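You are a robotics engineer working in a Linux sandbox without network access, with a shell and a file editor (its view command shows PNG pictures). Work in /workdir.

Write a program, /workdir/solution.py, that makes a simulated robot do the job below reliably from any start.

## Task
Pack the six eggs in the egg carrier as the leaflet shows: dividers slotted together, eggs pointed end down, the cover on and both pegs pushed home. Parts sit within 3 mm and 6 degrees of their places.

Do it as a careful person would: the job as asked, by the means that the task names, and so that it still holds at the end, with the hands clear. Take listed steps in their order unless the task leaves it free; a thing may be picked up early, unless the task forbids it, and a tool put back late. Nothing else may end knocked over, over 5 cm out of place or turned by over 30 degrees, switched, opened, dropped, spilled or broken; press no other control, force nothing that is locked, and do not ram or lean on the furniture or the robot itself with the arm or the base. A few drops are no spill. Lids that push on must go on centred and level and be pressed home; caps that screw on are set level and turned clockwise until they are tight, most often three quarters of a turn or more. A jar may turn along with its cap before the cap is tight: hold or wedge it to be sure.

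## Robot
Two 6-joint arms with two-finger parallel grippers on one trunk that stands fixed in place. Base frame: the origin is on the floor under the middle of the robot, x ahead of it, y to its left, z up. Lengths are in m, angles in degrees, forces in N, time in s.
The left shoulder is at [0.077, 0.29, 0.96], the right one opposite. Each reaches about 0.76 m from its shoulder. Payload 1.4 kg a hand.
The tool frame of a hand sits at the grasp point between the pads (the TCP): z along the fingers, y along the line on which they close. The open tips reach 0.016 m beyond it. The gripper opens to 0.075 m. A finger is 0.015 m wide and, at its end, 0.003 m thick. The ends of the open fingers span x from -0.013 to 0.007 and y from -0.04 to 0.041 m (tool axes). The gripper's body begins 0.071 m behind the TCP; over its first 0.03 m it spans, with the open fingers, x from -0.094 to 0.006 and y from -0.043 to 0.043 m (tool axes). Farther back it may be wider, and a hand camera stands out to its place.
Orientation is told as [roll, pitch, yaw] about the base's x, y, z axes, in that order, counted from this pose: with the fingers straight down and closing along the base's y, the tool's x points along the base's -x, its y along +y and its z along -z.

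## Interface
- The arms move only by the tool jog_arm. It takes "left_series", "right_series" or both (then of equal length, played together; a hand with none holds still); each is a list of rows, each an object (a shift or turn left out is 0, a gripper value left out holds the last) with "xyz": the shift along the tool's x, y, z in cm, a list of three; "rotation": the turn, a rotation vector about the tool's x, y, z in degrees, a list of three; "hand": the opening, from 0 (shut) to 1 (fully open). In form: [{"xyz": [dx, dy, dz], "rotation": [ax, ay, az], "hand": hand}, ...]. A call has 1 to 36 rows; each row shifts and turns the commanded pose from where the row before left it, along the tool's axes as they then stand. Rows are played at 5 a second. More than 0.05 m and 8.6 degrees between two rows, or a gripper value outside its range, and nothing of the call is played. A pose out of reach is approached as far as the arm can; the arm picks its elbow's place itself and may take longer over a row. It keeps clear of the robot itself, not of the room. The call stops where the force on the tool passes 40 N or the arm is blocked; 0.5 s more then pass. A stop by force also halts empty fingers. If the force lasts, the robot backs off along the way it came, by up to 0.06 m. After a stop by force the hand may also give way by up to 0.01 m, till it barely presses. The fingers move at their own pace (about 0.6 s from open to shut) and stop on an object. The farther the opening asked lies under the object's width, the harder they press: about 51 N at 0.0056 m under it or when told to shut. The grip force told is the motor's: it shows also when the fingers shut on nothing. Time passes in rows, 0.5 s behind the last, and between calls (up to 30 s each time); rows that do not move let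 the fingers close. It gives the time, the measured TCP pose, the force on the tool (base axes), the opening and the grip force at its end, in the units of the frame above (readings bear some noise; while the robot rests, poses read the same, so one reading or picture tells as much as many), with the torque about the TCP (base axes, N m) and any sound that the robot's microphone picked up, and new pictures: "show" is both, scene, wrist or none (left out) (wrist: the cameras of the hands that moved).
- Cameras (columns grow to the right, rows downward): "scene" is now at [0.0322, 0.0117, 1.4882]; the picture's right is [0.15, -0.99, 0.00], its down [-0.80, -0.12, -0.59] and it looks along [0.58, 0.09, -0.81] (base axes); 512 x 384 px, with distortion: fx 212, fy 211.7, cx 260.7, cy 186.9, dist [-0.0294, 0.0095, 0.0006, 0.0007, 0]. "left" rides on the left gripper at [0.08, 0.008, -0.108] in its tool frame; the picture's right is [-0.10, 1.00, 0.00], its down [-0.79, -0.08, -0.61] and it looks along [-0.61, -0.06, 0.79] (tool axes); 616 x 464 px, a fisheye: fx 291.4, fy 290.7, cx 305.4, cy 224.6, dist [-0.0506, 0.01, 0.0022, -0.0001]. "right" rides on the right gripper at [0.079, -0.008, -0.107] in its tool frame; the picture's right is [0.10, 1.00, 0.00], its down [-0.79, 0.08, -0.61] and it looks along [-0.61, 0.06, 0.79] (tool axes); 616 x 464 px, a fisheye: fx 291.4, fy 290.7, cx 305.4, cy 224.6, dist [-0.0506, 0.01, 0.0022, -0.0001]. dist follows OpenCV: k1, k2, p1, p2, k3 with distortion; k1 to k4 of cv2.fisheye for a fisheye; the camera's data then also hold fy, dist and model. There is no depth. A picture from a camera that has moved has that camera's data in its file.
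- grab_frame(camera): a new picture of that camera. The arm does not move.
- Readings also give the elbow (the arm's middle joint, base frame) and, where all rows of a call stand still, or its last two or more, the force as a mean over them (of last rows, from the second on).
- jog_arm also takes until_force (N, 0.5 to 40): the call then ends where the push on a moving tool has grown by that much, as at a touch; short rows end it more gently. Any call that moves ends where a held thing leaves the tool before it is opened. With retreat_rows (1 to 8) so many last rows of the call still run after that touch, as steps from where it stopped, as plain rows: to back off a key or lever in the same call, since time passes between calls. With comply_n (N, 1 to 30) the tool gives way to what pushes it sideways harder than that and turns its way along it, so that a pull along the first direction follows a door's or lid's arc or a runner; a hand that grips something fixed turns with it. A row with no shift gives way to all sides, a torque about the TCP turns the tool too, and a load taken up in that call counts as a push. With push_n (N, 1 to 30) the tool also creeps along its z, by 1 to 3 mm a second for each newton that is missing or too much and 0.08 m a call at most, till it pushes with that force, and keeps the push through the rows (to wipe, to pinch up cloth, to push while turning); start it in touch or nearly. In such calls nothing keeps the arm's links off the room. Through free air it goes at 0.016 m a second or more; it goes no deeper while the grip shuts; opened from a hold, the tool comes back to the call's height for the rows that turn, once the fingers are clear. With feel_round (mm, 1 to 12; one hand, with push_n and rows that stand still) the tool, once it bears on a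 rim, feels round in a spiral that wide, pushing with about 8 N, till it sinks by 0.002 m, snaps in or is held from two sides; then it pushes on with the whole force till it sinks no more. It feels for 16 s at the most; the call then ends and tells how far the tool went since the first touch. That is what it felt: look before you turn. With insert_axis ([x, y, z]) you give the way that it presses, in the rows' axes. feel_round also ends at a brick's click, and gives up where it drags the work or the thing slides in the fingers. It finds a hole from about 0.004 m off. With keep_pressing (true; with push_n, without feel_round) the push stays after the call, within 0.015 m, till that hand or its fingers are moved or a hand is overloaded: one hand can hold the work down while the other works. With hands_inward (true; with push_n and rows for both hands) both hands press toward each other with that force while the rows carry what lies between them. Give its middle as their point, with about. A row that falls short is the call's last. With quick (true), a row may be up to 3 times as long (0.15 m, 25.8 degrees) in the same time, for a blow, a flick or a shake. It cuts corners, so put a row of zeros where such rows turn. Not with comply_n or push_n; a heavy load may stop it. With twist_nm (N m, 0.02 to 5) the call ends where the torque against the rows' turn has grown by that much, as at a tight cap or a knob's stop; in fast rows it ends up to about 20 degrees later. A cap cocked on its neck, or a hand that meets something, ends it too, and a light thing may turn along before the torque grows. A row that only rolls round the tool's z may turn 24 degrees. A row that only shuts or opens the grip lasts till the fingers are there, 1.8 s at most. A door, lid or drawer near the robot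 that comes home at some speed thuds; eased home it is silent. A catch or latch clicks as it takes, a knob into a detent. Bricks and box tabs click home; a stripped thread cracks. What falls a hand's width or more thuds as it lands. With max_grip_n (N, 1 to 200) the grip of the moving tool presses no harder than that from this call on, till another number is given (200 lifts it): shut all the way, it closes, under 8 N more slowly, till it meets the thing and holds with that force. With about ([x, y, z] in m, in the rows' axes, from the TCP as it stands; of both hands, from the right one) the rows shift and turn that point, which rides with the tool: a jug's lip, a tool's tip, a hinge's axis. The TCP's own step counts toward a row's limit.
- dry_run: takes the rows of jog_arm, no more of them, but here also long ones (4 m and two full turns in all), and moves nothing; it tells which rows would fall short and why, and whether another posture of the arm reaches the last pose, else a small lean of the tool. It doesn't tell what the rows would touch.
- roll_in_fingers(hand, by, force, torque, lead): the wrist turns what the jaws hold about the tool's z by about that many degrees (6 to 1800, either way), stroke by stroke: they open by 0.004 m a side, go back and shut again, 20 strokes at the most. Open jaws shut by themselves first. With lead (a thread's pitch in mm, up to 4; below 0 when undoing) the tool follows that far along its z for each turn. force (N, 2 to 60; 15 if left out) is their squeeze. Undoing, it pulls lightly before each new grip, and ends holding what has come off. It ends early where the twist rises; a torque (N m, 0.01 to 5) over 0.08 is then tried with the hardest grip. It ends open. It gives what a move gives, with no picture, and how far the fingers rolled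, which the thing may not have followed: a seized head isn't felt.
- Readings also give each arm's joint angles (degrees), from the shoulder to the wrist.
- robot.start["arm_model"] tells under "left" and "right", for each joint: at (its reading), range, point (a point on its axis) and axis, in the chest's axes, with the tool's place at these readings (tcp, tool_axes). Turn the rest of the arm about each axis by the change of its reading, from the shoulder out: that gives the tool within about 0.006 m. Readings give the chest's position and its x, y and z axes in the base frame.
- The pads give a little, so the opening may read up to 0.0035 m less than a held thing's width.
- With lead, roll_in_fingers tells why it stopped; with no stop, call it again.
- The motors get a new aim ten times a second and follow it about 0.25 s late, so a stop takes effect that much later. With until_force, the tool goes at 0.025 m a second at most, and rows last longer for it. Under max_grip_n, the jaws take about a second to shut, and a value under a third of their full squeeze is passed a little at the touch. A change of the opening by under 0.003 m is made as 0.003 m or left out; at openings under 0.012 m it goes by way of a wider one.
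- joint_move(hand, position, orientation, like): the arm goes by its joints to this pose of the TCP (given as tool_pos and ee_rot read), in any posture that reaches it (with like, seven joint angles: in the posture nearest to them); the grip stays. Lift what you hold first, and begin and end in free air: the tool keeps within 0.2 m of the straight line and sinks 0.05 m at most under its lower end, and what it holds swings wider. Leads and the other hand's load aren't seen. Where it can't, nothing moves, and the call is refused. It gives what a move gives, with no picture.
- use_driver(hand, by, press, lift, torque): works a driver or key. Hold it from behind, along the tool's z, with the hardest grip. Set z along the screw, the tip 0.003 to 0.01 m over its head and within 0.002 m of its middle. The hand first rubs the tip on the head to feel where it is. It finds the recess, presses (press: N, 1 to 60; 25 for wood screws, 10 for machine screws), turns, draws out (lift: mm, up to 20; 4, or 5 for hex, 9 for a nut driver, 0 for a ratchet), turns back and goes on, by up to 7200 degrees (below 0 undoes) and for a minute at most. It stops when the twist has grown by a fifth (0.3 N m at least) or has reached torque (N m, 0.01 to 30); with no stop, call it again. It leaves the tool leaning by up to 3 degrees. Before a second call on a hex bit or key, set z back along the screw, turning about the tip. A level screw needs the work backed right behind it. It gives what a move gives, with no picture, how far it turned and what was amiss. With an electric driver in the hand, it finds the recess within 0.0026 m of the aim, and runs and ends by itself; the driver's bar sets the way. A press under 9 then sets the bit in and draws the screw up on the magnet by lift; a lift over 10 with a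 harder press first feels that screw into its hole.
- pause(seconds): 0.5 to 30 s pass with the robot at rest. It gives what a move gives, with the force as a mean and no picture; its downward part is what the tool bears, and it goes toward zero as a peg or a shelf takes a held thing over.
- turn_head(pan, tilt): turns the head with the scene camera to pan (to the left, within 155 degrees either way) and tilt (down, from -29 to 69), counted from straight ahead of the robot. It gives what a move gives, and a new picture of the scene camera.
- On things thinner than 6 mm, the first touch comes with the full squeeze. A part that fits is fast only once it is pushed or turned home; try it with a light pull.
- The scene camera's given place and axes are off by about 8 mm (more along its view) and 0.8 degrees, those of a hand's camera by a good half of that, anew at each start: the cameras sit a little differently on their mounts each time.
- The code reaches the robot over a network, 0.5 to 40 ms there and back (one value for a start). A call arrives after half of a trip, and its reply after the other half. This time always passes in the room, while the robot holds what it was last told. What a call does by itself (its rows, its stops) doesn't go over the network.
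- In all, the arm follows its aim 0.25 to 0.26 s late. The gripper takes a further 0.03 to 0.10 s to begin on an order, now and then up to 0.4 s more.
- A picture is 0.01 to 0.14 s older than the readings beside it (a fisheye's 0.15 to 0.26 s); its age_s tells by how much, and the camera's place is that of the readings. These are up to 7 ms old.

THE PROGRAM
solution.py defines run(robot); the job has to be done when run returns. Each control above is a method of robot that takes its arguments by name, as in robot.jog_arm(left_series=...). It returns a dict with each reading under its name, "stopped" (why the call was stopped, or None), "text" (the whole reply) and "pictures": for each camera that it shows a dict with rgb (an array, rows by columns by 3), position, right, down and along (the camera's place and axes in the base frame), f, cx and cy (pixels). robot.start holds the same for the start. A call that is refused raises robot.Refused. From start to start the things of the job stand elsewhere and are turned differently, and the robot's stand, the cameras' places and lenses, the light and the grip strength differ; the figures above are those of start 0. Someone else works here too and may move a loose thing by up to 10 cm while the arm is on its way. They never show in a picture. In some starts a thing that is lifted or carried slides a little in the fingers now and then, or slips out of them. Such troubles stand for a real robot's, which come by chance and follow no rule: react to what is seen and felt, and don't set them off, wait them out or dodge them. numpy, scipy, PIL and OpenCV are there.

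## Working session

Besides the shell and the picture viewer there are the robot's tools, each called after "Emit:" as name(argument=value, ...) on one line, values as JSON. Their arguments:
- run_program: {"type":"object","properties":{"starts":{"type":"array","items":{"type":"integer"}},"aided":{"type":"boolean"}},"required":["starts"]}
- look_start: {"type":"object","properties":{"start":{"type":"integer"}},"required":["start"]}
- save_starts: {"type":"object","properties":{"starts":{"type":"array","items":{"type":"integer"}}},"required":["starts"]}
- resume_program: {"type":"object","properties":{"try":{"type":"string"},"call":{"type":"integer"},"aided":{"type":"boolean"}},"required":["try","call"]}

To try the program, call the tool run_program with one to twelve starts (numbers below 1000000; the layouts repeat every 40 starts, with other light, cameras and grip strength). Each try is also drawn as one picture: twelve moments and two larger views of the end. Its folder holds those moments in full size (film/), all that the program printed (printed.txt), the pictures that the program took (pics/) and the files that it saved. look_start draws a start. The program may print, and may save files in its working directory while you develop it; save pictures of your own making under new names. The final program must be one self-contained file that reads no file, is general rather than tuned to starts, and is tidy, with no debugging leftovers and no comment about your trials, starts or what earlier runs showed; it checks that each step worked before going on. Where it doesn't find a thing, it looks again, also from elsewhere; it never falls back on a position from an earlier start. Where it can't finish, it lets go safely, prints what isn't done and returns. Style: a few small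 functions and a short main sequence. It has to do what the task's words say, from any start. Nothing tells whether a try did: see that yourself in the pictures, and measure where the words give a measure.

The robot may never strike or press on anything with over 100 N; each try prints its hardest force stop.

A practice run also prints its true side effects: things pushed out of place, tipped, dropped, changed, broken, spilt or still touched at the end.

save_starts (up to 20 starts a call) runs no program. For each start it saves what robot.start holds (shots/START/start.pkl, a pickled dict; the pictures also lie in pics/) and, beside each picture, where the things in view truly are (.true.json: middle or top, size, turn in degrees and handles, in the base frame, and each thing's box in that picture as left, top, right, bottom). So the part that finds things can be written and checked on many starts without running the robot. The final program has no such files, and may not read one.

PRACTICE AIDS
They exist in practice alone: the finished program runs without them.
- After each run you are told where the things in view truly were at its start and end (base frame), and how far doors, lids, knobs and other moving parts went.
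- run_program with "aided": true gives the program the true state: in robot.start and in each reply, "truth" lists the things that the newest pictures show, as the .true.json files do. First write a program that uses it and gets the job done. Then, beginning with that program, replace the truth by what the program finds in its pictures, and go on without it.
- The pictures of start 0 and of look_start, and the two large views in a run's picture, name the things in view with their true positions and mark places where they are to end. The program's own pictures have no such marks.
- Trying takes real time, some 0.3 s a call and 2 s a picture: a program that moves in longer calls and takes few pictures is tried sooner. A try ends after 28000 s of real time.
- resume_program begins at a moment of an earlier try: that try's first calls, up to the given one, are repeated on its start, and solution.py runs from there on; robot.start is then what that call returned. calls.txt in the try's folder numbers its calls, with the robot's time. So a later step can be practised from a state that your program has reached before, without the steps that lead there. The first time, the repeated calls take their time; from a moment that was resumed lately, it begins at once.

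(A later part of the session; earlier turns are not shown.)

```bash
cd /workdir; cat src/10_geometry.py src/40_arm.py src/50_cell.py
```

```text
"""Packs six eggs in the egg carrier: dividers, eggs, cover, pegs.

Lengths are in mm and angles in degrees. A pose is a 4 x 4 matrix in the base frame.
"""
from itertools import product

import cv2
import numpy as np
from scipy.optimize import least_squares
from scipy.sparse.csgraph import dijkstra
from scipy.spatial.transform import Rotation

TABLE, TABLE_EDGE = 740.0, 180.0        # the height of the table top, and the least x of its front edge


class Failed(Exception):
    """A step that could not be done."""


class Lost(Failed):
    """A thing is not where it was believed to be."""

    def __init__(self, thing):
        super().__init__(f"the {thing.name} is not where it was")
        self.thing = thing.original


# ---------------------------------------------------------------- poses

def shift(x=0.0, y=0.0, z=0.0):
    """Pose(s) shifted by x, y, z."""
    offset = np.stack(np.broadcast_arrays(x, y, z), -1)
    pose = np.tile(np.eye(4), offset.shape[:-1] + (1, 1))
    pose[..., :3, 3] = offset
    return pose


def turn(axis, angle):
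    """Pose(s) turned about the axis "x", "y" or "z"."""
    i, j = {"x": (1, 2), "y": (2, 0), "z": (0, 1)}[axis]
    angle = np.radians(angle)
    pose = np.tile(np.eye(4), angle.shape + (1, 1))
    pose[..., i, i] = pose[..., j, j] = np.cos(angle)
    pose[..., j, i], pose[..., i, j] = np.sin(angle), -np.sin(angle)
    return pose


def to_pose(step):
    """Pose of a shift and a rotation vector."""
    pose = shift(*step[:3])
    pose[:3, :3] = Rotation.from_rotvec(step[3:], degrees=True).as_matrix()
    return pose


def to_step(pose):
    """Shift and rotation vector of a pose."""
    return np.r_[pose[:3, 3], Rotation.from_matrix(pose[:3, :3]).as_rotvec(degrees=True)]


def nudged(pose, step):
    """The pose shifted and turned in place by a step that is given in base axes."""
    result = to_pose(np.r_[0, 0, 0, step[3:]]) @ pose
    result[:3, 3] = pose[:3, 3] + step[:3]
    return result


def between(a, b):
    """The step(s) that nudge pose(s) a into pose(s) b."""
    turned = Rotation.from_matrix((b @ inv(a))[..., :3, :3]).as_rotvec(degrees=True)
    return np.concatenate([b[..., :3, 3] - a[..., :3, 3], turned], -1)


def apply(pose, points):
    """Points carried by pose(s)."""
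    return points @ np.swapaxes(pose[..., :3, :3], -1, -2) + pose[..., None, :3, 3]


def heading(pose):
    return np.degrees(np.arctan2(pose[..., 1, 0], pose[..., 0, 0]))


def tilt(pose):
    return np.degrees(np.arccos(np.clip(pose[..., 2, 2], -1, 1)))


def flat(x, y, yaw=0.0, height=0.0):
    """Pose(s) lying level on the table."""
    return shift(x, y, TABLE + height) @ turn("z", yaw)


inv, norm = np.linalg.inv, np.linalg.norm
DOWN = turn("y", 180.0)


def options(*ranges):
    """Every combination of the ranges' values, as one array for each range."""
    return np.array(list(product(*ranges)), float).T


def aimed(yaw, pitch, roll=0.0):
    """Tool orientation(s): fingers down, the camera behind them seen along the yaw, then pitched forward."""
    return turn("z", yaw) @ turn("y", -np.asarray(pitch)) @ turn("x", roll) @ DOWN


# ---------------------------------------------------------------- kinematics

UPPER_ARM, FOREARM, WRIST, TOOL = 264.0, (245.0, 60.0), 74.0, shift(44.0, 0.0, 166.5)


def links(root, q):
    """Poses of the elbow, the wrist and the tool for joints q = (pan, shoulder, elbow, pitch, roll, spin)."""
    pan, shoulder, elbow, pitch, roll, spin = np.moveaxis(q, -1, 0)
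    a = shift(*root) @ turn("z", pan) @ shift(20.0) @ turn("y", shoulder) @ shift(z=UPPER_ARM)
    b = a @ turn("y", elbow - 90) @ shift(FOREARM[0], 0.0, FOREARM[1])
    c = b @ turn("y", pitch - 90) @ shift(z=-WRIST) @ turn("x", roll) @ turn("z", spin) @ DOWN @ TOOL
    return a, b, c


def forward(root, q):
    return links(root, q)[2]


def inverse(root, tool):
    """Joints for tool pose(s), and the reach that is left (below 0: too far, the arm stops short)."""
    wrist = tool @ inv(DOWN @ TOOL)
    x, y, z = np.moveaxis(wrist[..., :3, 3] - root, -1, 0)
    pan = np.degrees(np.arctan2(y, x))
    local = turn("z", -pan) @ wrist
    lean = np.arctan2(local[..., 0, 2], local[..., 2, 2])
    roll = np.arcsin(np.clip(-local[..., 1, 2], -1, 1))
    spin = np.arctan2(local[..., 1, 0], local[..., 1, 1])
    out, up = np.hypot(x, y) - 20 + WRIST * np.sin(lean), z + WRIST * np.cos(lean)
    fore, crank = np.hypot(*FOREARM), np.arctan2(*FOREARM[::-1])
    spare = UPPER_ARM + fore - np.hypot(out, up)
    span = np.minimum(np.hypot(out, up), UPPER_ARM + fore - 2.5)
    bend = np.arccos(np.clip((span ** 2 - UPPER_ARM ** 2 - fore ** 2) / (2 * UPPER_ARM * fore), -1, 1))
    shoulder = np.arccos(np.clip(up / span, -1, 1)) - np.arctan2(fore * np.sin(bend), UPPER_ARM + fore * np.cos(bend))
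    elbow = bend + crank
    angles = np.degrees([shoulder, elbow, lean + np.pi - shoulder - elbow, roll, spin])
    return np.stack([pan, *angles], -1), spare


# ---------------------------------------------------------------- arms

def corners(low, high, counts):
    return np.array(list(product(*(np.linspace(a, b, n) for a, b, n in zip(low, high, counts)))))


# The fingers' carriages, the gripper's body, the wrist behind it and the camera, in the tool frame.
HOUSINGS = [corners((-93, -30, -62), (6, 30, -62), (9, 6, 1)), corners((-94, -43, -101), (6, 43, -71), (5, 5, 2)),
            corners((-80, -36, -230), (-8, 36, -110), (2, 2, 4)), corners((58, -22, -126), (95, 22, -92), (3, 3, 3))]
ARM_MARGIN = 14.0       # the robot stops an arm that comes nearer than this to the other
LIMITS = np.array([(-140, -85, 6, -86, -80, -114), (140, 115, 172, 86, 80, 114)], float)


class Arm:
    """One arm. Its motors' readings plus the offsets, counted from its root, give the tool's true pose."""

    def __init__(self, robot, side):
        self.robot, self.side = robot, side
        self.nominal = np.array([60.0, 300.0 if side == "left" else -300.0, 960.0])
        self.rest = shift(260, 420 if side == "left" else -320, TABLE + 250) @ aimed(0, 10)
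        self.held, self.narrowest, self.force = None, 0.0, 0.0
        self.forget_calibration()
        self.read(robot.start)
        self.command, self.lead = forward(self.nominal, self.joints), np.zeros(6)

    def forget_calibration(self):
        g = np.sign(self.nominal[1])
        self.root, self.offsets, self.mount, self.white = self.nominal, np.zeros(6), shift(80, 7.9 * g, -107.4), None
        self.mount[:3, :3] = Rotation.from_matrix(
            [[-0.0976 * g, -0.7871, -0.6091], [0.9952, -0.0772 * g, -0.0598 * g], [0, -0.612, 0.7908]]).as_matrix()

    def read(self, reply):
        pose = shift(*np.array(reply[self.side + "_tool_pos"]) * 1000)
        pose[:3, :3] = Rotation.from_euler("xyz", reply[self.side + "_ee_rot"], degrees=True).as_matrix()
        self.joints = inverse(self.nominal, pose @ DOWN)[0]
        self.width = reply[self.side + "_width"] * 1000

    def tool_at(self, joints):
        return forward(self.root, joints + self.offsets)

    @property
    def pose(self):
        return self.tool_at(self.joints)

    def jog(self, rows, **options):
        for first in range(0, len(rows), 36):
            reply = self.robot.jog_arm(**{self.side + "_series": rows[first:first + 36]}, **options)
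            self.read(reply)
            if reply["stopped"] or any("out of reach" in reading for reading in reply):
                self.command, self.lead = forward(self.nominal, self.joints), np.zeros(6)
                raise Failed(f"the {self.side} arm was stopped: {reply['stopped'] or 'it can go no farther'}")

    def play(self, tools, opening=None):
        """Takes the tool through the poses, one to a row; the opening is in mm."""
        rows = []
        for joints in inverse(self.root, np.array([nudged(tool, self.lead) for tool in tools]))[0]:
            aim = forward(self.nominal, np.clip(joints - self.offsets, *LIMITS))
            way = between(self.command, aim)
            count = int(max(norm(way[:3]) / 45, norm(way[3:]) / 8)) + 1
            for _ in range(count):
                step = to_step(inv(self.command) @ nudged(self.command, way / count))
                self.command = nudged(self.command, way / count)
                rows.append({"xyz": (step[:3] / 10).tolist(), "rotation": step[3:].tolist()})
        if opening is not None:
            rows[0]["hand"] = opening / 75
        self.jog(rows)

    def slide(self, goal, step=5.0, within=0.8, tries=6, most=12.0):
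        """Moves the tool straight to the goal, leading the soft joints by their error."""
        start, limit = self.pose, np.repeat([most, most / 6], 3)
        way = between(start, goal)
        count = int(max(norm(way[:3]), 2 * norm(way[3:])) / step) + 1
        for i in range(1, count + tries + 1):
            aim = nudged(start, way * min(i / count, 1))
            self.play([aim])
            error = between(self.pose, aim)
            if i >= count and norm(error * (1, 1, 0.7, 1, 1, 0.7)) < within:
                break
            self.lead = np.clip(self.lead + 0.65 * error, -limit, limit)

    def relax(self):
        """Stops pressing on whatever the tool touches."""
        self.lead = np.zeros(6)
        self.play([self.pose])

    def open(self, opening, bearer=None):
        """Opens the fingers; what they held stays with the bearer."""
        if self.held:
            self.held.ride(bearer)
        self.held = None
        self.jog([{"hand": opening / 75}, {}])

    def shut(self, force):
        self.force = force
        self.jog([{"hand": 0.0}, {}, {}, {}], max_grip_n=force)

    def hold(self, thing, narrowest):
        self.held, self.narrowest = thing, narrowest
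        thing.ride(self)

    def has_dropped(self, force=None):
        """Shuts the fingers again on what they should hold, and tells whether they are empty."""
        if self.held:
            self.shut(force or self.force)
        return self.held is not None and self.width < self.narrowest

    def strain(self, tools):
        """What it costs to take up each tool pose; 1000 or more if it is out of reach."""
        joints, spare = inverse(self.root, tools)
        room = np.minimum(joints - self.offsets - LIMITS[0], LIMITS[1] - joints + self.offsets).min(-1)
        return 45 / np.maximum(spare - 4, 0.01) + 14 / np.maximum(room - 1, 0.01)

    def spheres(self, tools):
        """Centres and radii of spheres that enclose the hand and the forearm."""
        elbow, wrist, _ = (link[..., None, :3, 3] for link in links(self.root, inverse(self.root, tools)[0]))
        forearm = elbow + (wrist - elbow) * np.array([0, 0.35, 0.7, 1])[:, None]
        hand = apply(tools, np.array([(-4, 0, 0), (-15, 25, -50), (-15, -25, -50), (-55, 0, -80), (-44, 0, -165),
                                      (75, 0, -115), (15, 0, -110)], float))
        return np.concatenate([hand, forearm], -2), np.array([32, 40, 40, 58, 55, 36, 35, 55, 50, 50, 55])


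# ---------------------------------------------------------------- looking and planning

def level(pose, height=0.0):
    """The pose set level at a height over the table, with its place and heading kept."""
    return flat(pose[0, 3], pose[1, 3], heading(pose), height)


def raised(tools, lift):
    """Tool poses drawn back, half upward and half along the fingers."""
    return shift(z=lift / 2) @ tools @ shift(z=-lift / 2)


def bearing(arm, point):
    x, y = np.asarray(point)[:2] - arm.root[:2]
    return np.degrees(np.arctan2(y, x))


def evenly(root, nodes, step):
    """Tool poses along nodes given as joint angles, in rows of at most about that step that start and end gently."""
    fine = np.concatenate([np.linspace(a, b, 12, endpoint=False) for a, b in zip(nodes, nodes[1:])] + [nodes[-1:]])
    tools = forward(root, fine)
    ways = between(tools[:-1], tools[1:])
    length = np.r_[0, np.cumsum(np.maximum(norm(ways[:, :3], axis=1) / step, norm(ways[:, 3:], axis=1) / 6.5) + 1e-9)]
    ticks = np.linspace(0, 1, int(1.25 * length[-1]) + 3)
    eased = length[-1] * (ticks - 0.1 * np.sin(2 * np.pi * ticks))
    return forward(root, np.stack([np.interp(eased, length, column) for column in fine.T], 1))


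class Cell:
    """The two arms and all that is known to stand on the table."""

    def __init__(self, robot):
        self.robot, self.deck = robot, Thing("deck", DECK, np.eye(4))
        self.things, self.carrier, self.wall = [self.deck], None, -450.0
        self.setbacks, self.random = 0, np.random.default_rng(0)
        self.arms = self.left, self.right = Arm(robot, "left"), Arm(robot, "right")

    def other(self, arm):
        return self.right if arm is self.left else self.left

    def all(self, name):
        return [thing for thing in self.things if thing.name == name]

    def free_arms(self):
        return [arm for arm in self.arms if not arm.held]

    def riders(self, bearer):
        return [thing for thing in self.things if thing.bearer is bearer]

    def loose(self, name):
        return [thing for thing in self.all(name) if not thing.seated]

    def vacant(self, name, seats):
        """The seats that none of the things of that name has taken yet."""
        taken = [thing.local[:3, 3] for thing in self.all(name) if thing.seated]
        return [seat for seat in seats if all(norm(seat[:3, 3] - place) > 20 for place in taken)]

    def look(self, *arms):
        """A picture from each of these arms, taken at rest."""
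        reply = self.robot.pause(seconds=0.5)
        for arm in self.arms:
            arm.read(reply)
        pictures = [self.robot.grab_frame(camera=arm.side)["pictures"][arm.side] for arm in arms]
        return [View(arm, picture, self.other(arm)) for arm, picture in zip(arms, pictures)]

    def distance(self, points, ignore=()):
        """How far each point is from the nearest thing, up to 40 mm."""
        gaps = np.full(points.shape[:-1], 40.0)
        for thing in self.things:
            if thing not in ignore:
                near = norm(points - thing.middle, axis=-1) < thing.shape.radius + 70
                gaps[near] = np.minimum(gaps[near], thing.distance(points[near]))
        return gaps

    def gap(self, arm, tools, width, ignore=(), load=False):
        """The clearance of the hand (and of its load) at each tool pose, up to 40 mm. An ignored arm is at rest."""
        if len(tools) > 200:
            return np.concatenate([self.gap(arm, some, width, ignore, load) for some in np.array_split(tools, 4)])
        parts, other = fingers(width) + HOUSINGS, self.other(arm)
        if load and arm.held:
            parts.append(apply(arm.held.local, arm.held.shape.points[::len(arm.held.shape.points) // 60]))
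        points, held = apply(tools, np.concatenate(parts)), [hand.held for hand in self.arms if hand in (arm, *ignore)]
        gaps = np.minimum(points[..., 2] - TABLE, self.distance(points, [*ignore, *held])).min(-1)
        (mine, radii), (theirs, _) = arm.spheres(tools), other.spheres(other.rest if other in ignore else other.pose)
        trunk = np.maximum(mine[:, :7, 0] - 70, np.abs(mine[:, :7, 1]) - 400) - radii[:7]
        apart = norm(mine[:, :, None] - theirs, axis=-1) - radii[:, None] - radii - ARM_MARGIN
        return np.min([gaps, trunk.min(1), apart.min((1, 2)), (mine[..., 1] - radii - self.wall).min(1)], 0)

    def cost(self, arm, tools, width, ignore=(), rise=0.0):
        """How awkward and how cramped each tool pose is, together with the way to it from that much higher.

        After setbacks chance has a share in it, so that a step is not tried in the same way again.
        """
        costs = np.maximum(arm.strain(tools), arm.strain(raised(tools, rise)))
        able = costs < 1000
        if able.any():
            gaps = [self.gap(arm, raised(tools[able], up), width, [*ignore, self.other(arm)]) for up in (0, 25, 50)]
            costs[able] += 12 / np.maximum(np.min(gaps, 0) - 0.5, 0.01)
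        return costs + 5 * max(self.setbacks - 1, 0) * self.random.random(costs.shape)

    def travel(self, arm, goal, opening=None):
        """Takes the tool to the goal by the lowest way that is clear; a long way leads over the tallest part."""
        start, best = arm.pose, None
        width = max(arm.width, opening or 0)
        for height in (0, 130, 170, 210, 250)[int(norm(between(start, goal)[:2]) > 100):]:
            ends = [[shift(z=up) @ pose for up in np.linspace(0, max(TABLE + height - pose[2, 3], 0), 4)]
                    for pose in (start, goal)]
            nodes = np.clip(inverse(arm.root, np.array(ends[0] + ends[1][::-1]))[0] - arm.offsets, *LIMITS)
            tools = evenly(arm.root, nodes + arm.offsets, 26 if arm.held else 36)
            gaps = self.gap(arm, tools, width, load=True)
            away = np.minimum(*(norm(tools[:, :2, 3] - pose[:2, 3], axis=1) for pose in (start, goal)))
            margin = (gaps - np.minimum(0.5 * away + min(gaps[0], gaps[-1], 20) - 2, 25)).min()
            if best is None or margin > best[0]:
                best = margin, tools
            if margin >= 0:
                break
        if best[0] < -20:
            raise Failed(f"no clear way for the {arm.side} arm")
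        arm.lead = np.zeros(6)
        arm.play(best[1][1:], opening)

    def low_way(self, arm, goal):
        """Tool poses that take the held thing to the goal round the taller things, staying as low as it can."""
        centre = arm.held.local @ shift(*arm.held.shape.middle)
        tools = np.array([arm.pose, goal])
        ends, (first, last) = (tools @ centre)[:, :2, 3], inverse(arm.root, tools)[0]
        places = np.r_[ends, options(*map(np.arange, ends.min(0) - 130, ends.max(0) + 130, (12, 12))).T]
        apart = norm(places[:, None] - places, axis=-1)
        poses = forward(arm.root, first + np.outer(apart[0] / (apart[0] + apart[1] + 1e-9), last - first)) @ centre
        poses[:, :3, 3] = np.c_[places, np.full(len(places), TABLE + 44)]
        tools, blocked = poses @ inv(centre), np.ones(len(places), bool)
        for lift in range(7, 141, 7):
            blocked[blocked] = self.gap(arm, tools[blocked], arm.width, load=True) < 8
            poses[blocked, 2, 3] = TABLE + 44 + lift
            tools = poses @ inv(centre)
        costs = np.maximum(poses[:, 2, 3] - TABLE - 44, 8) + arm.strain(tools) + np.maximum(270 - places[:, 0], 0) / 4
        before = dijkstra((apart < 18) * apart * (costs + costs[:, None]), indices=1, return_predecessors=True)[1]
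        route = [0]
        while route[-1] != 1:
            route.append(before[route[-1]])
        heights = np.pad(poses[route, 2, 3], 1, "edge")
        poses[route, 2, 3] = np.max([heights[:-2], heights[1:-1], heights[2:]], 0)
        return np.r_[poses[route] @ inv(centre), [goal]]

    def park(self, arm):
        if norm(between(arm.pose, arm.rest)) > 30:
            self.travel(arm, arm.rest)

    def watch(self, arm, target, azimuth=None, elevation=65, distance=270):
        """Aims a hand's camera at a point, from as near the wished direction and distance as it can."""
        azimuth = bearing(arm, target) if azimuth is None else azimuth
        yaw, up, far = options(azimuth + np.arange(-90, 91, 15), range(25, 91, 8), distance + np.arange(-30, 121, 30))
        tools = shift(*target) @ aimed(yaw, 90 - up) @ shift(z=-far) @ turn("y", 15.0) @ shift(*-arm.mount[:3, 3])
        costs = arm.strain(tools) + 200 / np.maximum(self.gap(arm, tools, 75) - 15, 0.01)
        costs += ((yaw - azimuth) / 25) ** 2 + ((up - elevation) / 12) ** 2 + ((far - distance) / 50) ** 2
        if costs.min() >= 1000:
            raise Failed(f"the {arm.side} camera cannot be aimed there")
        self.travel(arm, tools[costs.argmin()], None if arm.held else 75)
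```

```bash
cd /workdir; cat src/60_survey.py; sed -n 1,225p src/20_shapes.py
```

```text
# ---------------------------------------------------------------- finding the parts

# Where the cameras go to see the whole table: x, y, height, yaw and pitch of the tool, and the opening.
LOOKOUTS = {
    "left": [(290, 420, 260, 0, 12, 75), (370, 400, 250, 0, 30, 20), (400, 160, 260, -10, 32, 45),
             (290, 130, 260, -10, 12, 20)],
    "right": [(280, -130, 260, 0, 10, 75), (400, -110, 260, 5, 34, 20), (400, -310, 250, 0, 34, 45),
              (290, -320, 260, 0, 12, 20)],
}


def scan(cell, arm, turned=0.0):
    """Pictures of an arm's half of the table."""
    cell.park(cell.other(arm))
    views = []
    for x, y, height, yaw, pitch, opening in LOOKOUTS[arm.side]:
        cell.travel(arm, flat(x, y, 0, height) @ aimed(yaw + turned, pitch), None if arm.held else opening)
        views += cell.look(arm)
    return views


def best_views(views, thing, others):
    return sorted(views, key=lambda view: -view.shows(thing, others) ** 3 / norm(thing.middle - view.eye))


def confirm(views, thing, others, reach, slack):
    """Seeks a thing round its pose in the views that show it best; returns how well the best two agree."""
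    guess, best = thing.pose, (0.0, thing.pose)
    for first in best_views(views, thing, others)[:2]:
        thing.pose = guess
        score, pose = locate(first, thing, reach, 180, others, slack), thing.pose
        if score > 0.5 and pose[0, 3] > TABLE_EDGE and first.shows(thing, others) > 0.5:
            seconds = [view for view in best_views(views, thing, others) if view is not first][:2]
            again = [locate(view, thing.copy(), 4 * slack[0], 8, others, slack) for view in seconds]
            best = max(best, ((score + max(again)) / 2, pose), key=lambda option: option[0])
        if best[0] > 0.8:
            break
    thing.pose = best[1]
    return best[0]


def confirm_fallen(views, egg, others, reach, slack):
    """Like confirm, for an egg that may lie or lean in any way and at any height."""
    pair, middle, found = best_views(views, egg, others)[:2], egg.middle, []
    across, seen_from = np.arange(-reach, reach + 1, reach / 7), pair[1].pose
    moves = shift(*options(across, across, np.arange(21, 70, 4) + TABLE - middle[2]))
    for yaw, lean in [(0, 0), *product(range(0, 360, 45), (30, 60)), *product(range(0, 360, 30), (99,))]:
        egg.pose = shift(*middle) @ turn("z", yaw) @ turn("y", lean) @ turn("z", -yaw) @ shift(*-EGG.middle)
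        egg.pose = moves[sum(view.match(egg, moves, others) for view in pair).argmax()] @ egg.pose
        centre = egg.pose @ shift(*EGG.middle)
        freedom = {egg: (centre, np.array([4, 4, 4, 15, 15, 0.01])), pair[1]: (centre, np.repeat(slack, 3) / 2)}
        fit(pair, freedom, others)
        scores = [np.mean([view.agreement(egg, others, within) for view in pair]) for within in (1.1, 0.6, 0.3)]
        found.append((sum(scores), scores[0], egg.pose))
        pair[1].pose = seen_from
    _, score, egg.pose = max(found, key=lambda option: option[0])
    return score


def apart(thing, others):
    """Whether a thing's middle lies outside all the others; it may stand in the tray."""
    return all(other.shape is TRAY or other.distance(thing.middle[None])[0] > 3 for other in others)


def discover(views, name, shape, count, others=(), slack=(3.0, 0.8), judge=confirm):
    """Up to so many things of a shape that the views show, and that are not among the others."""
    found, chosen, size = [], [], min(1.3 * shape.radius, 130)
    things = [Thing(name, shape, flat(x, y)) for x, y in spots(views, shape, size)]
    for thing in [thing for thing in things if apart(thing, others)][:2 * count + 5]:
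        if any(other.shape is TRAY and other.distance(thing.pose[None, :3, 3])[0] < 1 for other in others):
            thing.pose = shift(z=EGG_SEAT) @ thing.pose
        found.append((judge(views, thing, others, 0.6 * size, slack), thing))
        chosen = []
        for score, thing in sorted(found, key=lambda option: -option[0]):
            if score > 0.62 and apart(thing, [*others, *(other for _, other in chosen)]):
                chosen.append((score, thing))
        if sum(score > 0.8 for score, _ in chosen) >= count:
            break
    return [thing for _, thing in chosen[:count]]


def calibrate(cell, views, near, reach, slack):
    """Finds both arms' joint offsets from pictures of the large things. The near views have to agree on the carrier."""
    sightings, things = [], [thing for thing in cell.things if 50 < thing.shape.radius < 200]
    for view, thing in product(views, things):
        trial = thing.copy()
        if view.shows(trial, cell.things) > 0.6 and norm(trial.middle - view.eye) < 700:
            if locate(view, trial, reach, reach / 5, cell.things, slack) > 0.8:
                sightings.append((view, thing, inv(view.pose) @ trial.pose))
    misfits = fit_offsets([cell.left, cell.right], things, sightings) if sightings else []
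    agreeing = [view for (view, thing, _), misfit in zip(sightings, misfits) if thing is cell.carrier and misfit < 7]
    if sum(view in agreeing for view in near) < len(near) - 1 or np.median(misfits) > 4:
        raise Failed("the pictures do not agree with each other")
    for view in views:
        view.refresh()


def find(cell, views, name, shape, count, slack=(3.0, 0.8)):
    """Adds so many things of a shape to the cell; takes more pictures from other angles while some are missing."""
    for turned in (-30, 30, None):
        cell.things += discover(views, name, shape, count - len(cell.all(name)), cell.things, slack)
        if len(cell.all(name)) == count:
            return cell.all(name)[0]
        if turned is None:
            raise Failed(f"{len(cell.all(name))} of {count} found: {name}")
        views += scan(cell, cell.left, turned) + scan(cell, cell.right, turned)


def survey(cell):
    """Calibrates the cameras and the arms, and finds every part."""
    cell.things, views, near = [cell.deck], [], []
    for arm in cell.arms:
        arm.forget_calibration()
        own = scan(cell, arm)
        arm.white = measure_table_colour(own)
        fit_mount(arm, own)
        views += own
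    for view in views:
        view.refresh()
    cell.carrier = find(cell, views, "carrier", CARRIER, 1, (10, 3))
    for arm in cell.arms[::-1]:
        cell.park(cell.other(arm))
        for azimuth in (-70, 70):
            cell.watch(arm, cell.carrier.middle, bearing(arm, cell.carrier.middle) + azimuth, 80)
            near += cell.look(arm)
    views += near
    calibrate(cell, views, near, 60, (10, 3))
    cell.cover = find(cell, views, "cover", COVER, 1)
    cell.tray = find(cell, views, "tray", TRAY, 1)
    cell.rack = find(cell, views, "rack", FULL_RACK, 1)
    calibrate(cell, views, near, 16, (5, 1.5))
    cell.rack.shape, cell.wall = RACK, cell.tray.middle[1] - TRAY_TO_WALL
    cell.dividers = [Thing("divider", shape, place, cell.rack) for shape, place in RACK_SLOTS]
    cell.things += cell.dividers
    find(cell, views, "egg", EGG, 6)
    find(cell, views, "peg", PEG, 2)


def look_round(cell, place, elevation=65, distance=330):
    """Two pictures of a place from the nearer hand that is free."""
    arm = min(cell.free_arms(), key=lambda arm: norm(place - arm.root))
    cell.park(cell.other(arm))
    views = []
    for azimuth in (-35, 35):
        cell.watch(arm, place, bearing(arm, place) + azimuth, elevation, distance)
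        views += cell.look(arm)
    return views


def examine_egg(cell, egg):
    """Sees from near how an egg has come to rest, and whether that is in the carrier."""
    egg.ride(None)
    if confirm_fallen(look_round(cell, egg.middle, 60, 190), egg, cell.things, 14, (3.0, 0.1)) < 0.5:
        raise Lost(egg)
    if (np.abs((inv(cell.carrier.pose) @ shift(*egg.middle))[:2, 3]) < (102, 69)).all():
        egg.ride(cell.carrier)


def is_gone(cell, views, thing):
    """Whether the views show a thing's place clearly, and the thing is not there."""
    views = [view for view in views if norm(thing.middle - view.eye) < 480 and view.shows(thing, cell.things) > 0.75]
    return bool(views) and all(locate(view, thing.copy(), 12, 8, cell.things, (3, 0.8)) < 0.5 for view in views)


def refind(cell, lost):
    """Seeks a thing that is not where it was, and all else that turns out to be gone: first nearby, then all over."""
    views = look_round(cell, lost.middle)
    if lost.bearer and not is_gone(cell, views, lost):
        return
    missing = [lost] + [thing for thing in cell.things[1:] if thing is not lost and thing.bearer is None
                        and is_gone(cell, views, thing)]
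    for turned in (0, 30, None):
        for thing in sorted(missing, key=lambda thing: -thing.shape.radius):
            others = [other for other in cell.things if other not in missing and other.bearer not in missing]
            judge = confirm_fallen if thing.shape is EGG else confirm
            for found in discover(views, thing.name, thing.shape, 1, others, judge=judge):
                flipped = thing.shape.symmetry == 180 and found.pose[:3, 0] @ thing.pose[:3, 0] < 0
                thing.bearer, thing.local = None, found.pose @ turn("z", 180.0 * flipped)
                missing.remove(thing)
                if thing.shape is EGG:
                    examine_egg(cell, thing)
        if lost not in missing:
            return
        if turned is None:
            raise Failed(f"the {lost.name} cannot be found")
        views += [view for arm in cell.arms for view in scan(cell, arm, turned)]


# ---------------------------------------------------------------- shapes

# Mean and spread of (log red/green, log green/blue, log green), relative to the table top.
COLOURS = {
    "wood": ((0.125, 0.22, -0.3), (0.06, 0.095, 0.9)),
    "egg": ((0.29, 0.27, -0.4), (0.07, 0.10, 0.7)),
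    "red": ((0.75, 0.0, -1.0), (0.25, 0.20, 1.0)),
    "brown": ((0.27, 0.04, -1.0), (0.12, 0.11, 0.6)),
    "dark": ((0.05, -0.04, -1.1), (0.30, 0.14, 0.55)),
}


def along(line, spacing):
    """Evenly spaced points on a polyline, and its direction at each."""
    points, directions = [], []
    for a, b in zip(np.array(line[:-1], float), np.array(line[1:], float)):
        count = max(1, round(norm(b - a) / spacing))
        points.append(a + (np.arange(count)[:, None] + 0.5) / count * (b - a))
        directions.append(np.tile((b - a) / norm(b - a), (count, 1)))
    return np.concatenate(points), np.concatenate(directions)


def mirrored(items, signs=((1, 1), (1, -1), (-1, 1), (-1, -1))):
    """Polylines or boxes (pairs of corners) together with their mirror images in x and y."""
    return [np.array(item, float) * (sx, sy, 1) for item in items for sx, sy in signs]


def circle(x, y, z, radius):
    return [(x + radius * np.cos(a), y + radius * np.sin(a), z) for a in np.linspace(0, 2 * np.pi, 21)]


def block(x, y, bottom, top):
    """The edges of one quarter of a centred box."""
    return [[(0, y, z), (x, y, z), (x, 0, z)] for z in (bottom, top)] + [[(x, y, bottom), (x, y, top)]]


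class Shape:
    """A part's edges, and boxes that fill it. The origin is the middle of its underside."""

    rounding = 0.0

    def __init__(self, colour, lines, boxes, spacing=4.0, symmetry=180):
        self.colour, self.lines, self.symmetry = colour, lines, symmetry
        self.points, self.directions = map(np.concatenate, zip(*(along(line, spacing) for line in lines)))
        self.boxes = np.unique(np.sort(np.array(boxes, float), axis=1), axis=0)
        self.middle = (self.points.min(0) + self.points.max(0)) / 2
        self.radius = norm(self.points[:, :2], axis=1).max()

    def edges(self, eye):
        return self.points, self.directions


class EggShape:
    """An egg standing on its pointed end; its only edge is its outline."""

    colour, symmetry, rounding, radius, middle = "egg", 0, 21.5, 21.5, np.array([0.0, 0.0, 29.0])
    boxes = np.array([[(0.0, 0.0, 23.0), (0.0, 0.0, 34.5)]])

    def __init__(self):
        polar, around = np.arccos(np.linspace(-0.999, 0.999, 3000)), np.arange(3000) * np.pi * (3 - 5 ** 0.5)
        self.points = self.surface(polar, around)
        normals = np.cross(self.surface(polar, around + 1e-4) - self.points,
                           self.surface(polar + 1e-4, around) - self.points)
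        self.normals = normals / norm(normals, axis=1, keepdims=True)

    @staticmethod
    def surface(polar, around):
        radius = 21.45 * np.sin(polar) ** 0.87 * (1 - 0.08 * np.cos(polar))
        return np.stack([radius * np.cos(around), radius * np.sin(around), 28 * (1 - np.cos(polar))], -1)

    def edges(self, eye):
        rays = (self.points - eye) / norm(self.points - eye, axis=1, keepdims=True)
        grazing = np.abs((rays * self.normals).sum(1)) < 0.03
        return self.points[grazing], np.cross(self.normals[grazing], rays[grazing])


class PegShape(Shape):
    """A peg with its tip along x. The head's edges are rounded, so where they show depends on the eye."""

    centre, half, fillet = np.array([-16.0, 0.0, 10.0]), np.array([9.0, 7.0, 10.0]), 2.2

    def __init__(self):
        (x, y, z), inset = self.half - self.fillet, self.half - 0.3 * self.fillet
        shank = [[(-7, 6.1, height), (18, 6.1, height), (25, 3.5, height), (25, 0, height)] for height in (0, 7)]
        lines = [line + self.centre for line in mirrored(block(x, y, -z, z))] + mirrored(shank, ((1, 1), (1, -1)))
        boxes = [(self.centre - inset, self.centre + inset), ((-8, -6, 0), (18, 6, 7)), ((18, -3.5, 0), (25, 3.5, 7))]
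        super().__init__("red", lines, boxes, 2.0, 360)

    def edges(self, eye):
        outward = np.sign(self.points - self.centre) * (1 - np.abs(self.directions)) / 2 ** 0.5
        grazing = np.cross(self.directions, self.points - eye)
        grazing /= norm(grazing, axis=1, keepdims=True)
        lean = (grazing * outward).sum(1, keepdims=True)
        bulge = np.where(np.abs(lean) > 0.707, grazing * np.sign(lean), outward)
        return self.points + self.fillet * bulge * (self.points[:, :1] < -7), self.directions


def divider_shape(half):
    ends = [[(half, 1.5, z), (half, 1.5, 23.5 - z)] for z in (1.5, 3)]
    return Shape("dark", mirrored(block(half, 1.5, 0, 23.5) + ends), [((-half, -1.5, 0), (half, 1.5, 23.5))])


def rack_shape(slots):
    """The rack with dividers standing in the given slots."""
    lines = mirrored(block(44.4, 71.7, 0, 7.4)) + [circle(0, y, 8, 3) for y in (-66, 66)]
    boxes = [((-44.4, -71.7, 0), (44.4, 71.7, 7.4))]
    for y, side in product((-50, 0, 50), (-1, 1)):
        lines += [[(-44.4, y + side * edge, 16.9), (44.4, y + side * edge, 16.9)] for edge in (3.6, 6.6)]
        boxes += [((-44.4, y + side * 3.6, 0), (44.4, y + side * 6.6, 16.9))]
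    for shape, place in slots:
        lines += [apply(place, line) for line in shape.lines]
        boxes += list(apply(place, shape.boxes))
    return Shape("dark", lines, boxes, symmetry=360)


EGG_SEAT = 6.0          # the height of an egg's tip in a cup
EGG_PIVOT = 21.8        # the point over its tip that an egg turns about when it leans in a cup
SLOT_PLAY = 11.0        # how far a divider can lean in the rack
TRAY_TO_WALL = 350.0    # the side wall stands that far to the right of the tray
TRAY_CUPS = [(x, y) for x in (-75, 0, 75) for y in (-37.5, 37.5)]
CUPS = [(x, y) for x in (-62, 0, 62) for y in (-31, 31)]
CARRIER = Shape(
    "wood",
    mirrored([[(0, 69.2, 44), (102.4, 69.2, 44), (102.4, 14, 44)], [(0, 69.2, 0), (102.4, 69.2, 0), (102.4, 0, 0)],
              [(102.4, 69.2, 0), (102.4, 69.2, 44)], [(38, 62.1, 44), (93.1, 62.1, 44), (93.1, 14, 44)],
              [(38, 62, 20), (93, 62, 20), (93, 8, 20)]] + [[(0, 62.1, z), (24, 62.1, z)] for z in (20, 44)]
             + [[(x, 14, 44), (x, 14, 96), (x, 9, 102), (x, 0, 102)] for x in (93, 103)]
             + [[(x, 0, 77.3), (x, 7, 77.3), (x, 7, 88.4), (x, 0, 88.4)] for x in (93, 103)])
    + [circle(x, y, 20, 17.5) for x, y in CUPS],
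    mirrored([((-102.4, -69.2, 0), (102.4, 69.2, 20)), ((-102.4, 62, 0), (102.4, 69.2, 44)),
              ((93, -69.2, 0), (102.4, 69.2, 44)), ((93, -14, 44), (103, 14, 77.3)), ((93, 7, 44), (103, 14, 96)),
              ((93, -9, 88.4), (103, 9, 102))]))
COVER = Shape(
    "wood",
    mirrored(block(125.5, 69.2, 27, 34)
             + [[(0, 8, 55.5), (44.3, 8, 55.5), (44.3, 0, 55.5)], [(44.3, 8, 38), (44.3, 8, 53.5)],
                [(91.5, 0, 34), (91.5, 15.5, 34), (104.5, 15.5, 34), (104.5, 0, 34)],
                [(0, 68.9, 0), (102.4, 68.9, 0), (102.4, 68.9, 27)]]),
    mirrored([((-125.5, -69.2, 27), (125.5, 69.2, 34)), ((-44.3, -8, 34), (44.3, 8, 55.5)),
              ((-102.4, 62, 0), (102.4, 68.9, 27))]))
TRAY = Shape("brown", mirrored(block(110, 70, 0, 15)), [((-110, -70, 0), (110, 70, 15))])
DECK = Shape("dark", mirrored(block(163, 400, 700, 864)), [((-163, -400, 700), (163, 400, 864))])
EGG, PEG, LONG, SHORT = EggShape(), PegShape(), divider_shape(92), divider_shape(61)
RACK_SLOTS = [(LONG, shift(0, -50, 8)), (SHORT, shift(0, 0, 8)), (SHORT, shift(0, 50, 8))]
RACK, FULL_RACK = rack_shape([]), rack_shape(RACK_SLOTS)

# Where the parts belong, relative to the carrier.
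DIVIDER_SEATS = [shift(z=20.0), shift(31, 0, 20) @ turn("z", 90.0), shift(-31, 0, 20) @ turn("z", 90.0)]
EGG_SEATS = [shift(x, y, EGG_SEAT) for x, y in CUPS]
COVER_SEAT = shift(z=44.0)
PEG_SEATS = [shift(96, 0, 78) @ turn("z", 180.0), shift(-96, 0, 78)]

# With the cover on, the carrier is told by the cover's edges.
COVERED = Shape("wood", [apply(COVER_SEAT, line) for line in COVER.lines],
                [*CARRIER.boxes, *apply(COVER_SEAT, COVER.boxes), ((-93, -62.5, 20), (93, 62.5, 71))])

# A finger's outer front edge and inner rear edge in the tool frame, with y counted from its pad.
FINGER_FRONT = [(6, 3.1, 14.5), (6, 5.4, 2), (6, 7.6, -11), (6, 14.7, -28), (6, 21.4, -44)]
FINGER_REAR = [(-7.1, 0.3, 14.5), (-15.4, 0.2, 5), (-24.6, 0.6, -5), (-33.6, 1.3, -15), (-42.7, 1.9, -25)]


def finger_surface(sections):
    """Points on a stretch of finger whose cross sections are given as (z, x of the rear edge, thickness)."""
    rings = [[(6, 0, z), (6, thick, z), (rear, thick, z), (rear, 0, z)]
             for z, rear, thick in [sections[0], *along(sections, 7.5)[0]]]
    return np.concatenate([np.r_[ring, along(ring[1:3], 9)[0], along(ring[2:], 9)[0]] for ring in rings])


BLADE = finger_surface([(15.6, -8.5, 3), (14.5, -8.5, 3.1), (2, -18.2, 5.4), (-11, -30, 7.6), (-28, -45.5, 14.7)])
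HEEL = finger_surface([(-28, -46, 15.5), (-36, -55, 20), (-43, -70, 23), (-47.5, -93, 28), (-70, -93, 28)])


def finger(points, width, sign):
    return (np.asarray(points, float) + (0, width / 2, 0)) * (1, sign, 1)


def fingers(width):
    return [finger(part, width, sign) for part in (BLADE, HEEL) for sign in (1, -1)]


class Thing:
    """A part. It stands on the table, or moves with its bearer: a hand or another part."""

    def __init__(self, name, shape, pose, bearer=None):
        self.name, self.shape, self.bearer, self.local = name, shape, bearer, pose
        self.original, self.seated, self.origin = self, False, None

    @property
    def pose(self):
        return self.local if self.bearer is None else self.bearer.pose @ self.local

    @pose.setter
    def pose(self, pose):
        self.local = pose if self.bearer is None else inv(self.bearer.pose) @ pose

    def ride(self, bearer):
        pose, self.bearer = self.pose, bearer
        self.pose = pose

    def copy(self, move=np.eye(4)):
        """A stand-in to try out another pose with."""
        twin = Thing(self.name, self.shape, move @ self.pose)
        twin.original = self.original
        return twin

    @property
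    def middle(self):
        return apply(self.pose, self.shape.middle[None])[0]

    def distance(self, points):
        """How far each point is from the part."""
        local = apply(inv(self.pose), points)[..., None, :]
        outside = np.maximum(self.shape.boxes[:, 0] - local, local - self.shape.boxes[:, 1])
        return (norm(np.maximum(outside, 0), axis=-1) + np.minimum(outside.max(-1), 0)).min(-1) - self.shape.rounding

    def hides(self, points, eye):
        """Which points cannot be seen from the eye for this part."""
        local, eye = apply(inv(self.pose), points)[:, None], apply(inv(self.pose), eye[None])
        grow = 0.95 * self.shape.rounding - 0.2
        near = (self.shape.boxes[:, 0] - grow - local) / (eye - local + 1e-9)
        far = (self.shape.boxes[:, 1] + grow - local) / (eye - local + 1e-9)
        enter, leave = np.minimum(near, far).max(2), np.maximum(near, far).min(2)
        return ((enter < leave) & (leave > 0) & (enter < 1)).any(1)
```

```bash
cd /workdir; cat /tmp/a.py; cat dev/mk.sh; cat dev/harness.py; cat dev/job_full.py; cat dev/ld.py; cat dev/lib.py
```

```text
import sys;sys.path.insert(0,'/workdir/dev')
from ld import *
import lib
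from multiprocessing import Pool
def plan_righting(cell, arm, egg, cup, dx,dz,opening):
    yaw, pitch, share = options(bearing(arm, egg.middle) + np.arange(-105, 106, 7.5), (0, 10, 20, 30, 40), (0, 0.5, 1))
    tools = grips(apply(egg.pose,np.array([[0,0,30.]]))[0], aimed(yaw, pitch)) @ shift(dx,0,dz)
    lean = Rotation.align_vectors([(0, 0, 1)], [egg.pose[:3, 2]])[0].as_rotvec(degrees=True)
    pitching = (tools[:, :3, 1] @ lean)[:, None] * tools[:, :3, 1]
    seats = shift(*np.tile((cell.carrier.pose @ cup @ shift(z=EGG_PIVOT))[:3, 3],(len(yaw),1)).T)
    seats[:, :3, :3] = Rotation.from_rotvec(pitching + share[:, None] * (lean - pitching), degrees=True).as_matrix() @ egg.pose[:3, :3]
    seats = seats @ shift(z=-EGG_PIVOT)
    grasps = inv(egg.pose) @ tools
    c1=picking_cost(cell, arm, egg, grasps[::3], opening).repeat(3)
    costs=c1+0.;ok=c1<200
    costs[ok] += cell.cost(arm, (seats @ grasps)[ok], 49, [egg], 40) + 3 * tilt(seats[ok]) + pitch[ok]/15
    b=costs.argmin();return costs[b]-3*tilt(seats[b]),tilt(seats[b]),pitch[b],costs[b]
OPT=[(-1.5,-4,51),(-1.5,-7,51),(-1.5,-7,50),(-4,-7,50),(1,-7,50)]
def one(seed):
    rng=np.random.default_rng(seed)
    cell=load(['051_start78','050_start9','050_start19'][seed%3],'11')
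    egg=cell.all('egg')[seed//3%6];cup=egg.local;lean=[6,11,17,25,35][seed%5];a=rng.uniform(0,360)
    egg.seated=False;egg.local=cup@shift(z=EGG_PIVOT)@turn('z',a)@turn('y',lean*1.)@turn('z',-a)@shift(z=-EGG_PIVOT)
    return lean,' | '.join('%4d t%2d p%2d'%min((plan_righting(cell,arm,egg,cup,*o) for arm in cell.arms),key=lambda p:p[3])[:3] for o in OPT)
if __name__=='__main__':
    with Pool(os.cpu_count()) as p:R=p.map(one,range(30))
    for r in sorted(R):print(*r)
#!/bin/bash
# mk.sh [run ck]: writes the dev wrapper; prints the call to resume from
R=None
if [ -n "$1" ]; then R="'/workdir/runs/$1/ck_$2.pkl'"
python3 - <<P
import pickle
d='/workdir/runs/$1/';n=int([l for l in open(d+'log.txt') if l.rstrip().endswith('CHECKPOINT $2')][0].split()[0])
print('resume call',n+len(open(d+'calls.txt').readlines())-len(pickle.load(open(d+'rec.pkl','rb'))[1]))
P
fi
cat > /workdir/solution.py <<F
import sys;sys.path.insert(0,'/workdir/dev')
def run(robot):
    import harness,job
    harness.main(robot,job.body,$R)
F
"""Dev harness: runs the real code with logging, overlays and checkpoints."""
import lib,os,pickle,time,traceback,sys
from lib import *
from rec import Recorder
SH={k:getattr(lib,k) for k in('CARRIER','COVER','PEG','TRAY','EGG','LONG','SHORT','DECK','RACK','COVERED')}
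class P(pickle.Pickler):
    def persistent_id(s,o):
        if isinstance(o,Recorder):return 'robot'
        for k,v in SH.items():
            if o is v:return k
class U(pickle.Unpickler):
    robot=None
    def persistent_load(s,k):return s.robot if k=='robot' else SH[k]
R=None;depth=0;IM=[]
def n():return len(R.log)
LOG=None
def log(*a):
    global LOG
    if LOG is None:LOG=open('log.txt','w')
    print('%4d'%n(),'  '*depth,*a,file=LOG,flush=True)
def f3(v):return '['+' '.join('%.1f'%x for x in v)+']'
def note(*a):print(n(),*a)
def checkpoint(cell,name):
    with open(f'ck_{name}.pkl','wb') as f:P(f).dump(cell)
    log('CHECKPOINT',name)
def wrap(name,after=None,before=None,obj=lib):
    fn=getattr(obj,name)
    def w(*a,**k):
        global depth
        st=before(*a,**k) if before else None
        depth+=1
        try:r=fn(*a,**k)
        except Failed as e:
            depth-=1
            if not hasattr(e,'told'):e.told=1;log('FAILED in',name,':',e);note(STEP[0],'/',name,':',e)
            raise
        depth-=1
        if after:after(st,r,*a,**k)
        return r
    setattr(obj,name,w)
last={};STEP=['']
def instrument():
    loc=lib.locate
    def locate(view,thing,*a,**k):
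        r=loc(view,thing,*a,**k);last['score']=r;last['pose']=thing.pose;return r
    lib.locate=locate
    see=lib.see
    def see2(cell,view,thing,*a,**k):
        p=thing.pose
        try:return see(cell,view,thing,*a,**k)
        finally:
            t=thing.copy();t.pose=last['pose']
            log('see',view.arm.side[0],thing.name,'%.2f'%last['score'],'moved',f3(between(p,t.pose)))
            im=draw(view,[t],cell.things,sc=1.0,text='%d %s %.2f'%(n(),thing.name,last['score']))
            os.makedirs('dbg',exist_ok=True);Image.fromarray(im).save('dbg/%04d_%s_%s.jpg'%(n(),view.arm.side[0],thing.name),quality=88)
    lib.see=see2
    wrap('slide',lambda st,r,arm,goal,*a,**k:log('slide',arm.side[0],'%d calls'%(n()-st[0]),'way',f3(between(st[1],goal)[:3]),'err',f3(between(goal,arm.pose)),'lead',f3(arm.lead[:3])),lambda arm,*a,**k:(n(),arm.pose),lib.Arm)
    wrap('shut',lambda st,r,arm,*a,**k:log('shut',arm.side[0],'%.1f'%arm.width),None,lib.Arm)
    wrap('travel',lambda st,r,cell,arm,goal,*a,**k:log('travel',arm.side[0],f3(goal[:3,3]),'q',arm.joints.round()),None,lib.Cell)
    wrap('inspect',lambda st,r,cell,arm,t,*a,**k:log('=>',t.name,f3((inv(cell.carrier.pose)@t.pose)[:3,3]),'ypr',f3(Rotation.from_matrix((inv(cell.carrier.pose)@t.pose)[:3,:3]).as_euler('ZYX',degrees=True)),*(('grip',f3(t.local[:3,3])) if arm.held else ()),'F',f3(R.log[-3 if R.log[-2][0]=='grab_frame' else -2][2][arm.side+'_force'])))
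    wrap('leaning_eggs',lambda st,r,cell:(log('LEANING',[round(np.degrees(np.arccos(p[2,2])),1) for e,p in r]),r and note('leaning',[round(float(np.degrees(np.arccos(p[2,2]))),1) for e,p in r])))
    def fallen(st,r,views,egg,others,*a):
        T=[t for t in (R.log[-1][2].get('truth') or []) if 'brown' in t['name']]
        t=min(T,key=lambda t:norm(np.array(t['centre'])*1000-egg.middle)) if T else {}
        log('FALLEN %.2f'%r,f3(egg.middle),'tilt %.0f to %.0f'%(tilt(egg.pose),np.degrees(np.arctan2(egg.pose[1,2],egg.pose[0,2]))),'true',t.get('centre'),t.get('tilt'),t.get('yaw'))
        for i,v in enumerate(best_views(views,egg,others)[:2]):
            os.makedirs('dbg',exist_ok=True);Image.fromarray(draw(v,[egg],others,sc=1.0,text='%d fallen %.2f'%(n(),r))).save('dbg/%04d_%d_fallen.jpg'%(n(),i),quality=88)
    wrap('confirm_fallen',fallen)
    wrap('turn_egg',None,lambda cell,e:(log('TURN_EGG %.0f'%tilt(e.pose)),note('turn egg %.0f'%tilt(e.pose))))
    sl=lib.Arm.slide
    def quiet(*a,**k):
        global log
        E=[];last['E']=E;keep,log=log,lambda *a:E.append([float(x) for x in a[6][1:-1].split()]) if a[0]=='slide' else None
        try:return car(*a,**k)
        finally:log=keep
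    car=lib.carry;lib.carry=quiet
    wrap('carry',lambda st,r,cell,arm,goal:log('carry',arm.side[0],'%d calls'%(n()-st),'err',f3(between(goal,arm.pose)),*(('lo',f3(np.min(last['E'],0)[:3]),'hi',f3(np.max(last['E'],0)[:3])) if last['E'] else ())),lambda *a:n())
    for nm in('approach','put','refind','approve','push_peg_home','recover','bring_carrier','put_back','rake_peg'):
        if hasattr(lib,nm):wrap(nm,None,lambda *a,nm=nm,**k:log(nm.upper(),*[x.name for x in a if isinstance(x,Thing)]))
def patch(cell):
    if not hasattr(cell,'wall'):
        cell.wall,cell.setbacks,cell.random=cell.tray.middle[1]-TRAY_TO_WALL,0,np.random.default_rng(0)
        for a in cell.arms:a.rest=shift(260,420 if a.side=='left' else -320,990)@aimed(0,10);a.force=12
        for t in cell.things:t.origin=None
    if cell.cover.seated:cell.carrier.shape=COVERED
    return cell
def main(robot,body,resume=None):
    global R
    R=Recorder(robot);instrument();t=time.process_time()
    try:
        if resume:
            u=U(open(resume,'rb'));u.robot=R;cell=patch(u.load())
            cell.rack.shape=RACK;cell.things+=[d for d in cell.dividers if d not in cell.things and not cell.cover.seated]
            if not hasattr(cell,'deck'):cell.deck=Thing('deck',DECK,np.eye(4));cell.things.append(cell.deck)
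        else:cell=None
        body(R,cell)
    except Exception as e:traceback.print_exc(file=LOG);print("EXC",repr(e))
    finally:R.save();print('cpu %.0f'%(time.process_time()-t))
import lib,harness as H
from lib import *
UPTO=16
def body(robot,cell):
    if cell is None:cell=Cell(robot);cell.at=0
    try:
      while cell.at<min(len(STEPS),UPTO):
        name,step=STEPS[cell.at];H.log('#####',name);H.STEP[0]=name;lib.complete(cell,step);cell.at+=1
        if cell.at==1:H.log(*[t.name[:3]+H.f3(t.pose[:3,3]) for t in cell.things])
        H.checkpoint(cell,str(cell.at))
    except Failed as e:print('NOT DONE',name,e)
    H.log('##### finish');H.STEP[0]='finish';lib.complete(cell,finish)
from lib import *
import harness as H
def load(run,ck):
    u=H.U(open(f'/workdir/runs/{run}/ck_{ck}.pkl','rb'));u.robot=None;return H.patch(u.load())
def views(run,cell,want=None):
    r=Replay(f'/workdir/runs/{run}');V={};k=len(r.files)-sum(len(d['pictures']) for n,kw,d in r.log)
    for i,(n,kw,d) in enumerate(r.log):
        if 'left_width' in d:cell.left.read(d);cell.right.read(d)
        for c,p in d['pictures'].items():
            if want is None or i+1 in want:
                p=dict(p,rgb=np.array(Image.open(r.files[k]).convert('RGB')));a=getattr(cell,c);V[i+1]=View(a,p,cell.other(a));V[i+1].truth=d.get('truth')
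            k+=1
    return V
def replay_at(run,ck):
    """the cell of a checkpoint, on a robot that replays what followed"""
    cell=load(run,ck);r=Replay(f'/workdir/runs/{run}')
    r.n=int([l for l in open(r.folder+'/log.txt') if l.rstrip().endswith('CHECKPOINT '+ck)][0].split()[0])
    r.k=len(r.files)-sum(len(d['pictures']) for n,kw,d in r.log[r.n:])
    cell.robot=cell.left.robot=cell.right.robot=r;return cell,r
def true_of(r,name):
    return [t for t in r.log[r.n-1][2]['truth'] if name in t['name']][0]
import glob,pickle,time,json,sys,os
from PIL import Image
exec(''.join(open(f).read() for f in sorted(glob.glob('/workdir/src/*.py'))),globals())
np.set_printoptions(precision=2,suppress=True,linewidth=200)
class Fake:
    def __init__(s,start):s.start=start
def draw(view,things,others=(),sc=1.5,crop=(0,0,616,350),text=''):
    im=cv2.resize(view.rgb,None,fx=sc,fy=sc,interpolation=cv2.INTER_CUBIC)
    im=255*np.clip(im/(view.arm.white.mean()*1.45 if view.arm.white is not None else 255),0,1)**.8
    im*=cv2.resize(view.free,(im.shape[1],im.shape[0]),interpolation=0)[...,None]*.25+.75;im=im.astype(np.uint8);allp=[]
    for t in things:
        P,D=view.outline(t,others)
        if len(P)==0:continue
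        uv=view.project(P);o=view.find_edges(uv,view.normals(P,D),2);allp.append(uv)
        for (u,v),e in zip(uv,o):cv2.circle(im,(int((u+.5)*sc*4-2),int((v+.5)*sc*4-2)),4,(0,255,0) if abs(e)<1.1 else (0,120,255),-1,cv2.LINE_AA,2)
    if crop is None:
        c=allp[0].mean(0);crop=(c[0]-75,c[1]-55,c[0]+75,c[1]+55)
    im=np.ascontiguousarray(im[max(0,int(crop[1]*sc)):int(crop[3]*sc),max(0,int(crop[0]*sc)):int(crop[2]*sc)][::-1,::-1])
    cv2.putText(im,text,(3,14),0,.45,(255,255,0));return im
def sheet(ims,cols,out='/workdir/pics/m.png'):
    h=max(i.shape[0] for i in ims);w=max(i.shape[1] for i in ims)
    W=np.zeros((h*((len(ims)+cols-1)//cols),w*cols,3),np.uint8)
    for i,m in enumerate(ims): W[(i//cols)*h:(i//cols)*h+m.shape[0],(i%cols)*w:(i%cols)*w+m.shape[1]]=m
    Image.fromarray(W).save(out)
from rec import *
from truth import things as truth
def views_of(folder):
    """All views of a recorded run, without re-running the program."""
    r=Replay(folder);cell=Cell(r);V=[]
    while r.n<len(r.log):
        n,k,d=r.log[r.n];d=getattr(r,n)(**k)
        if 'left_width' in d:cell.left.read(d);cell.right.read(d)
        for c,p in d['pictures'].items():
            a=getattr(cell,c);V.append(View(a,p,cell.other(a)));V[-1].n=r.n
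    return cell,V
def prep(folder):
    cell,V=views_of(folder)
    for a,W in((cell.left,V[:4]),(cell.right,V[4:8])):a.white=measure_table_colour(W);fit_mount(a,W)
    for v in V:v.refresh()
    return cell,V
```

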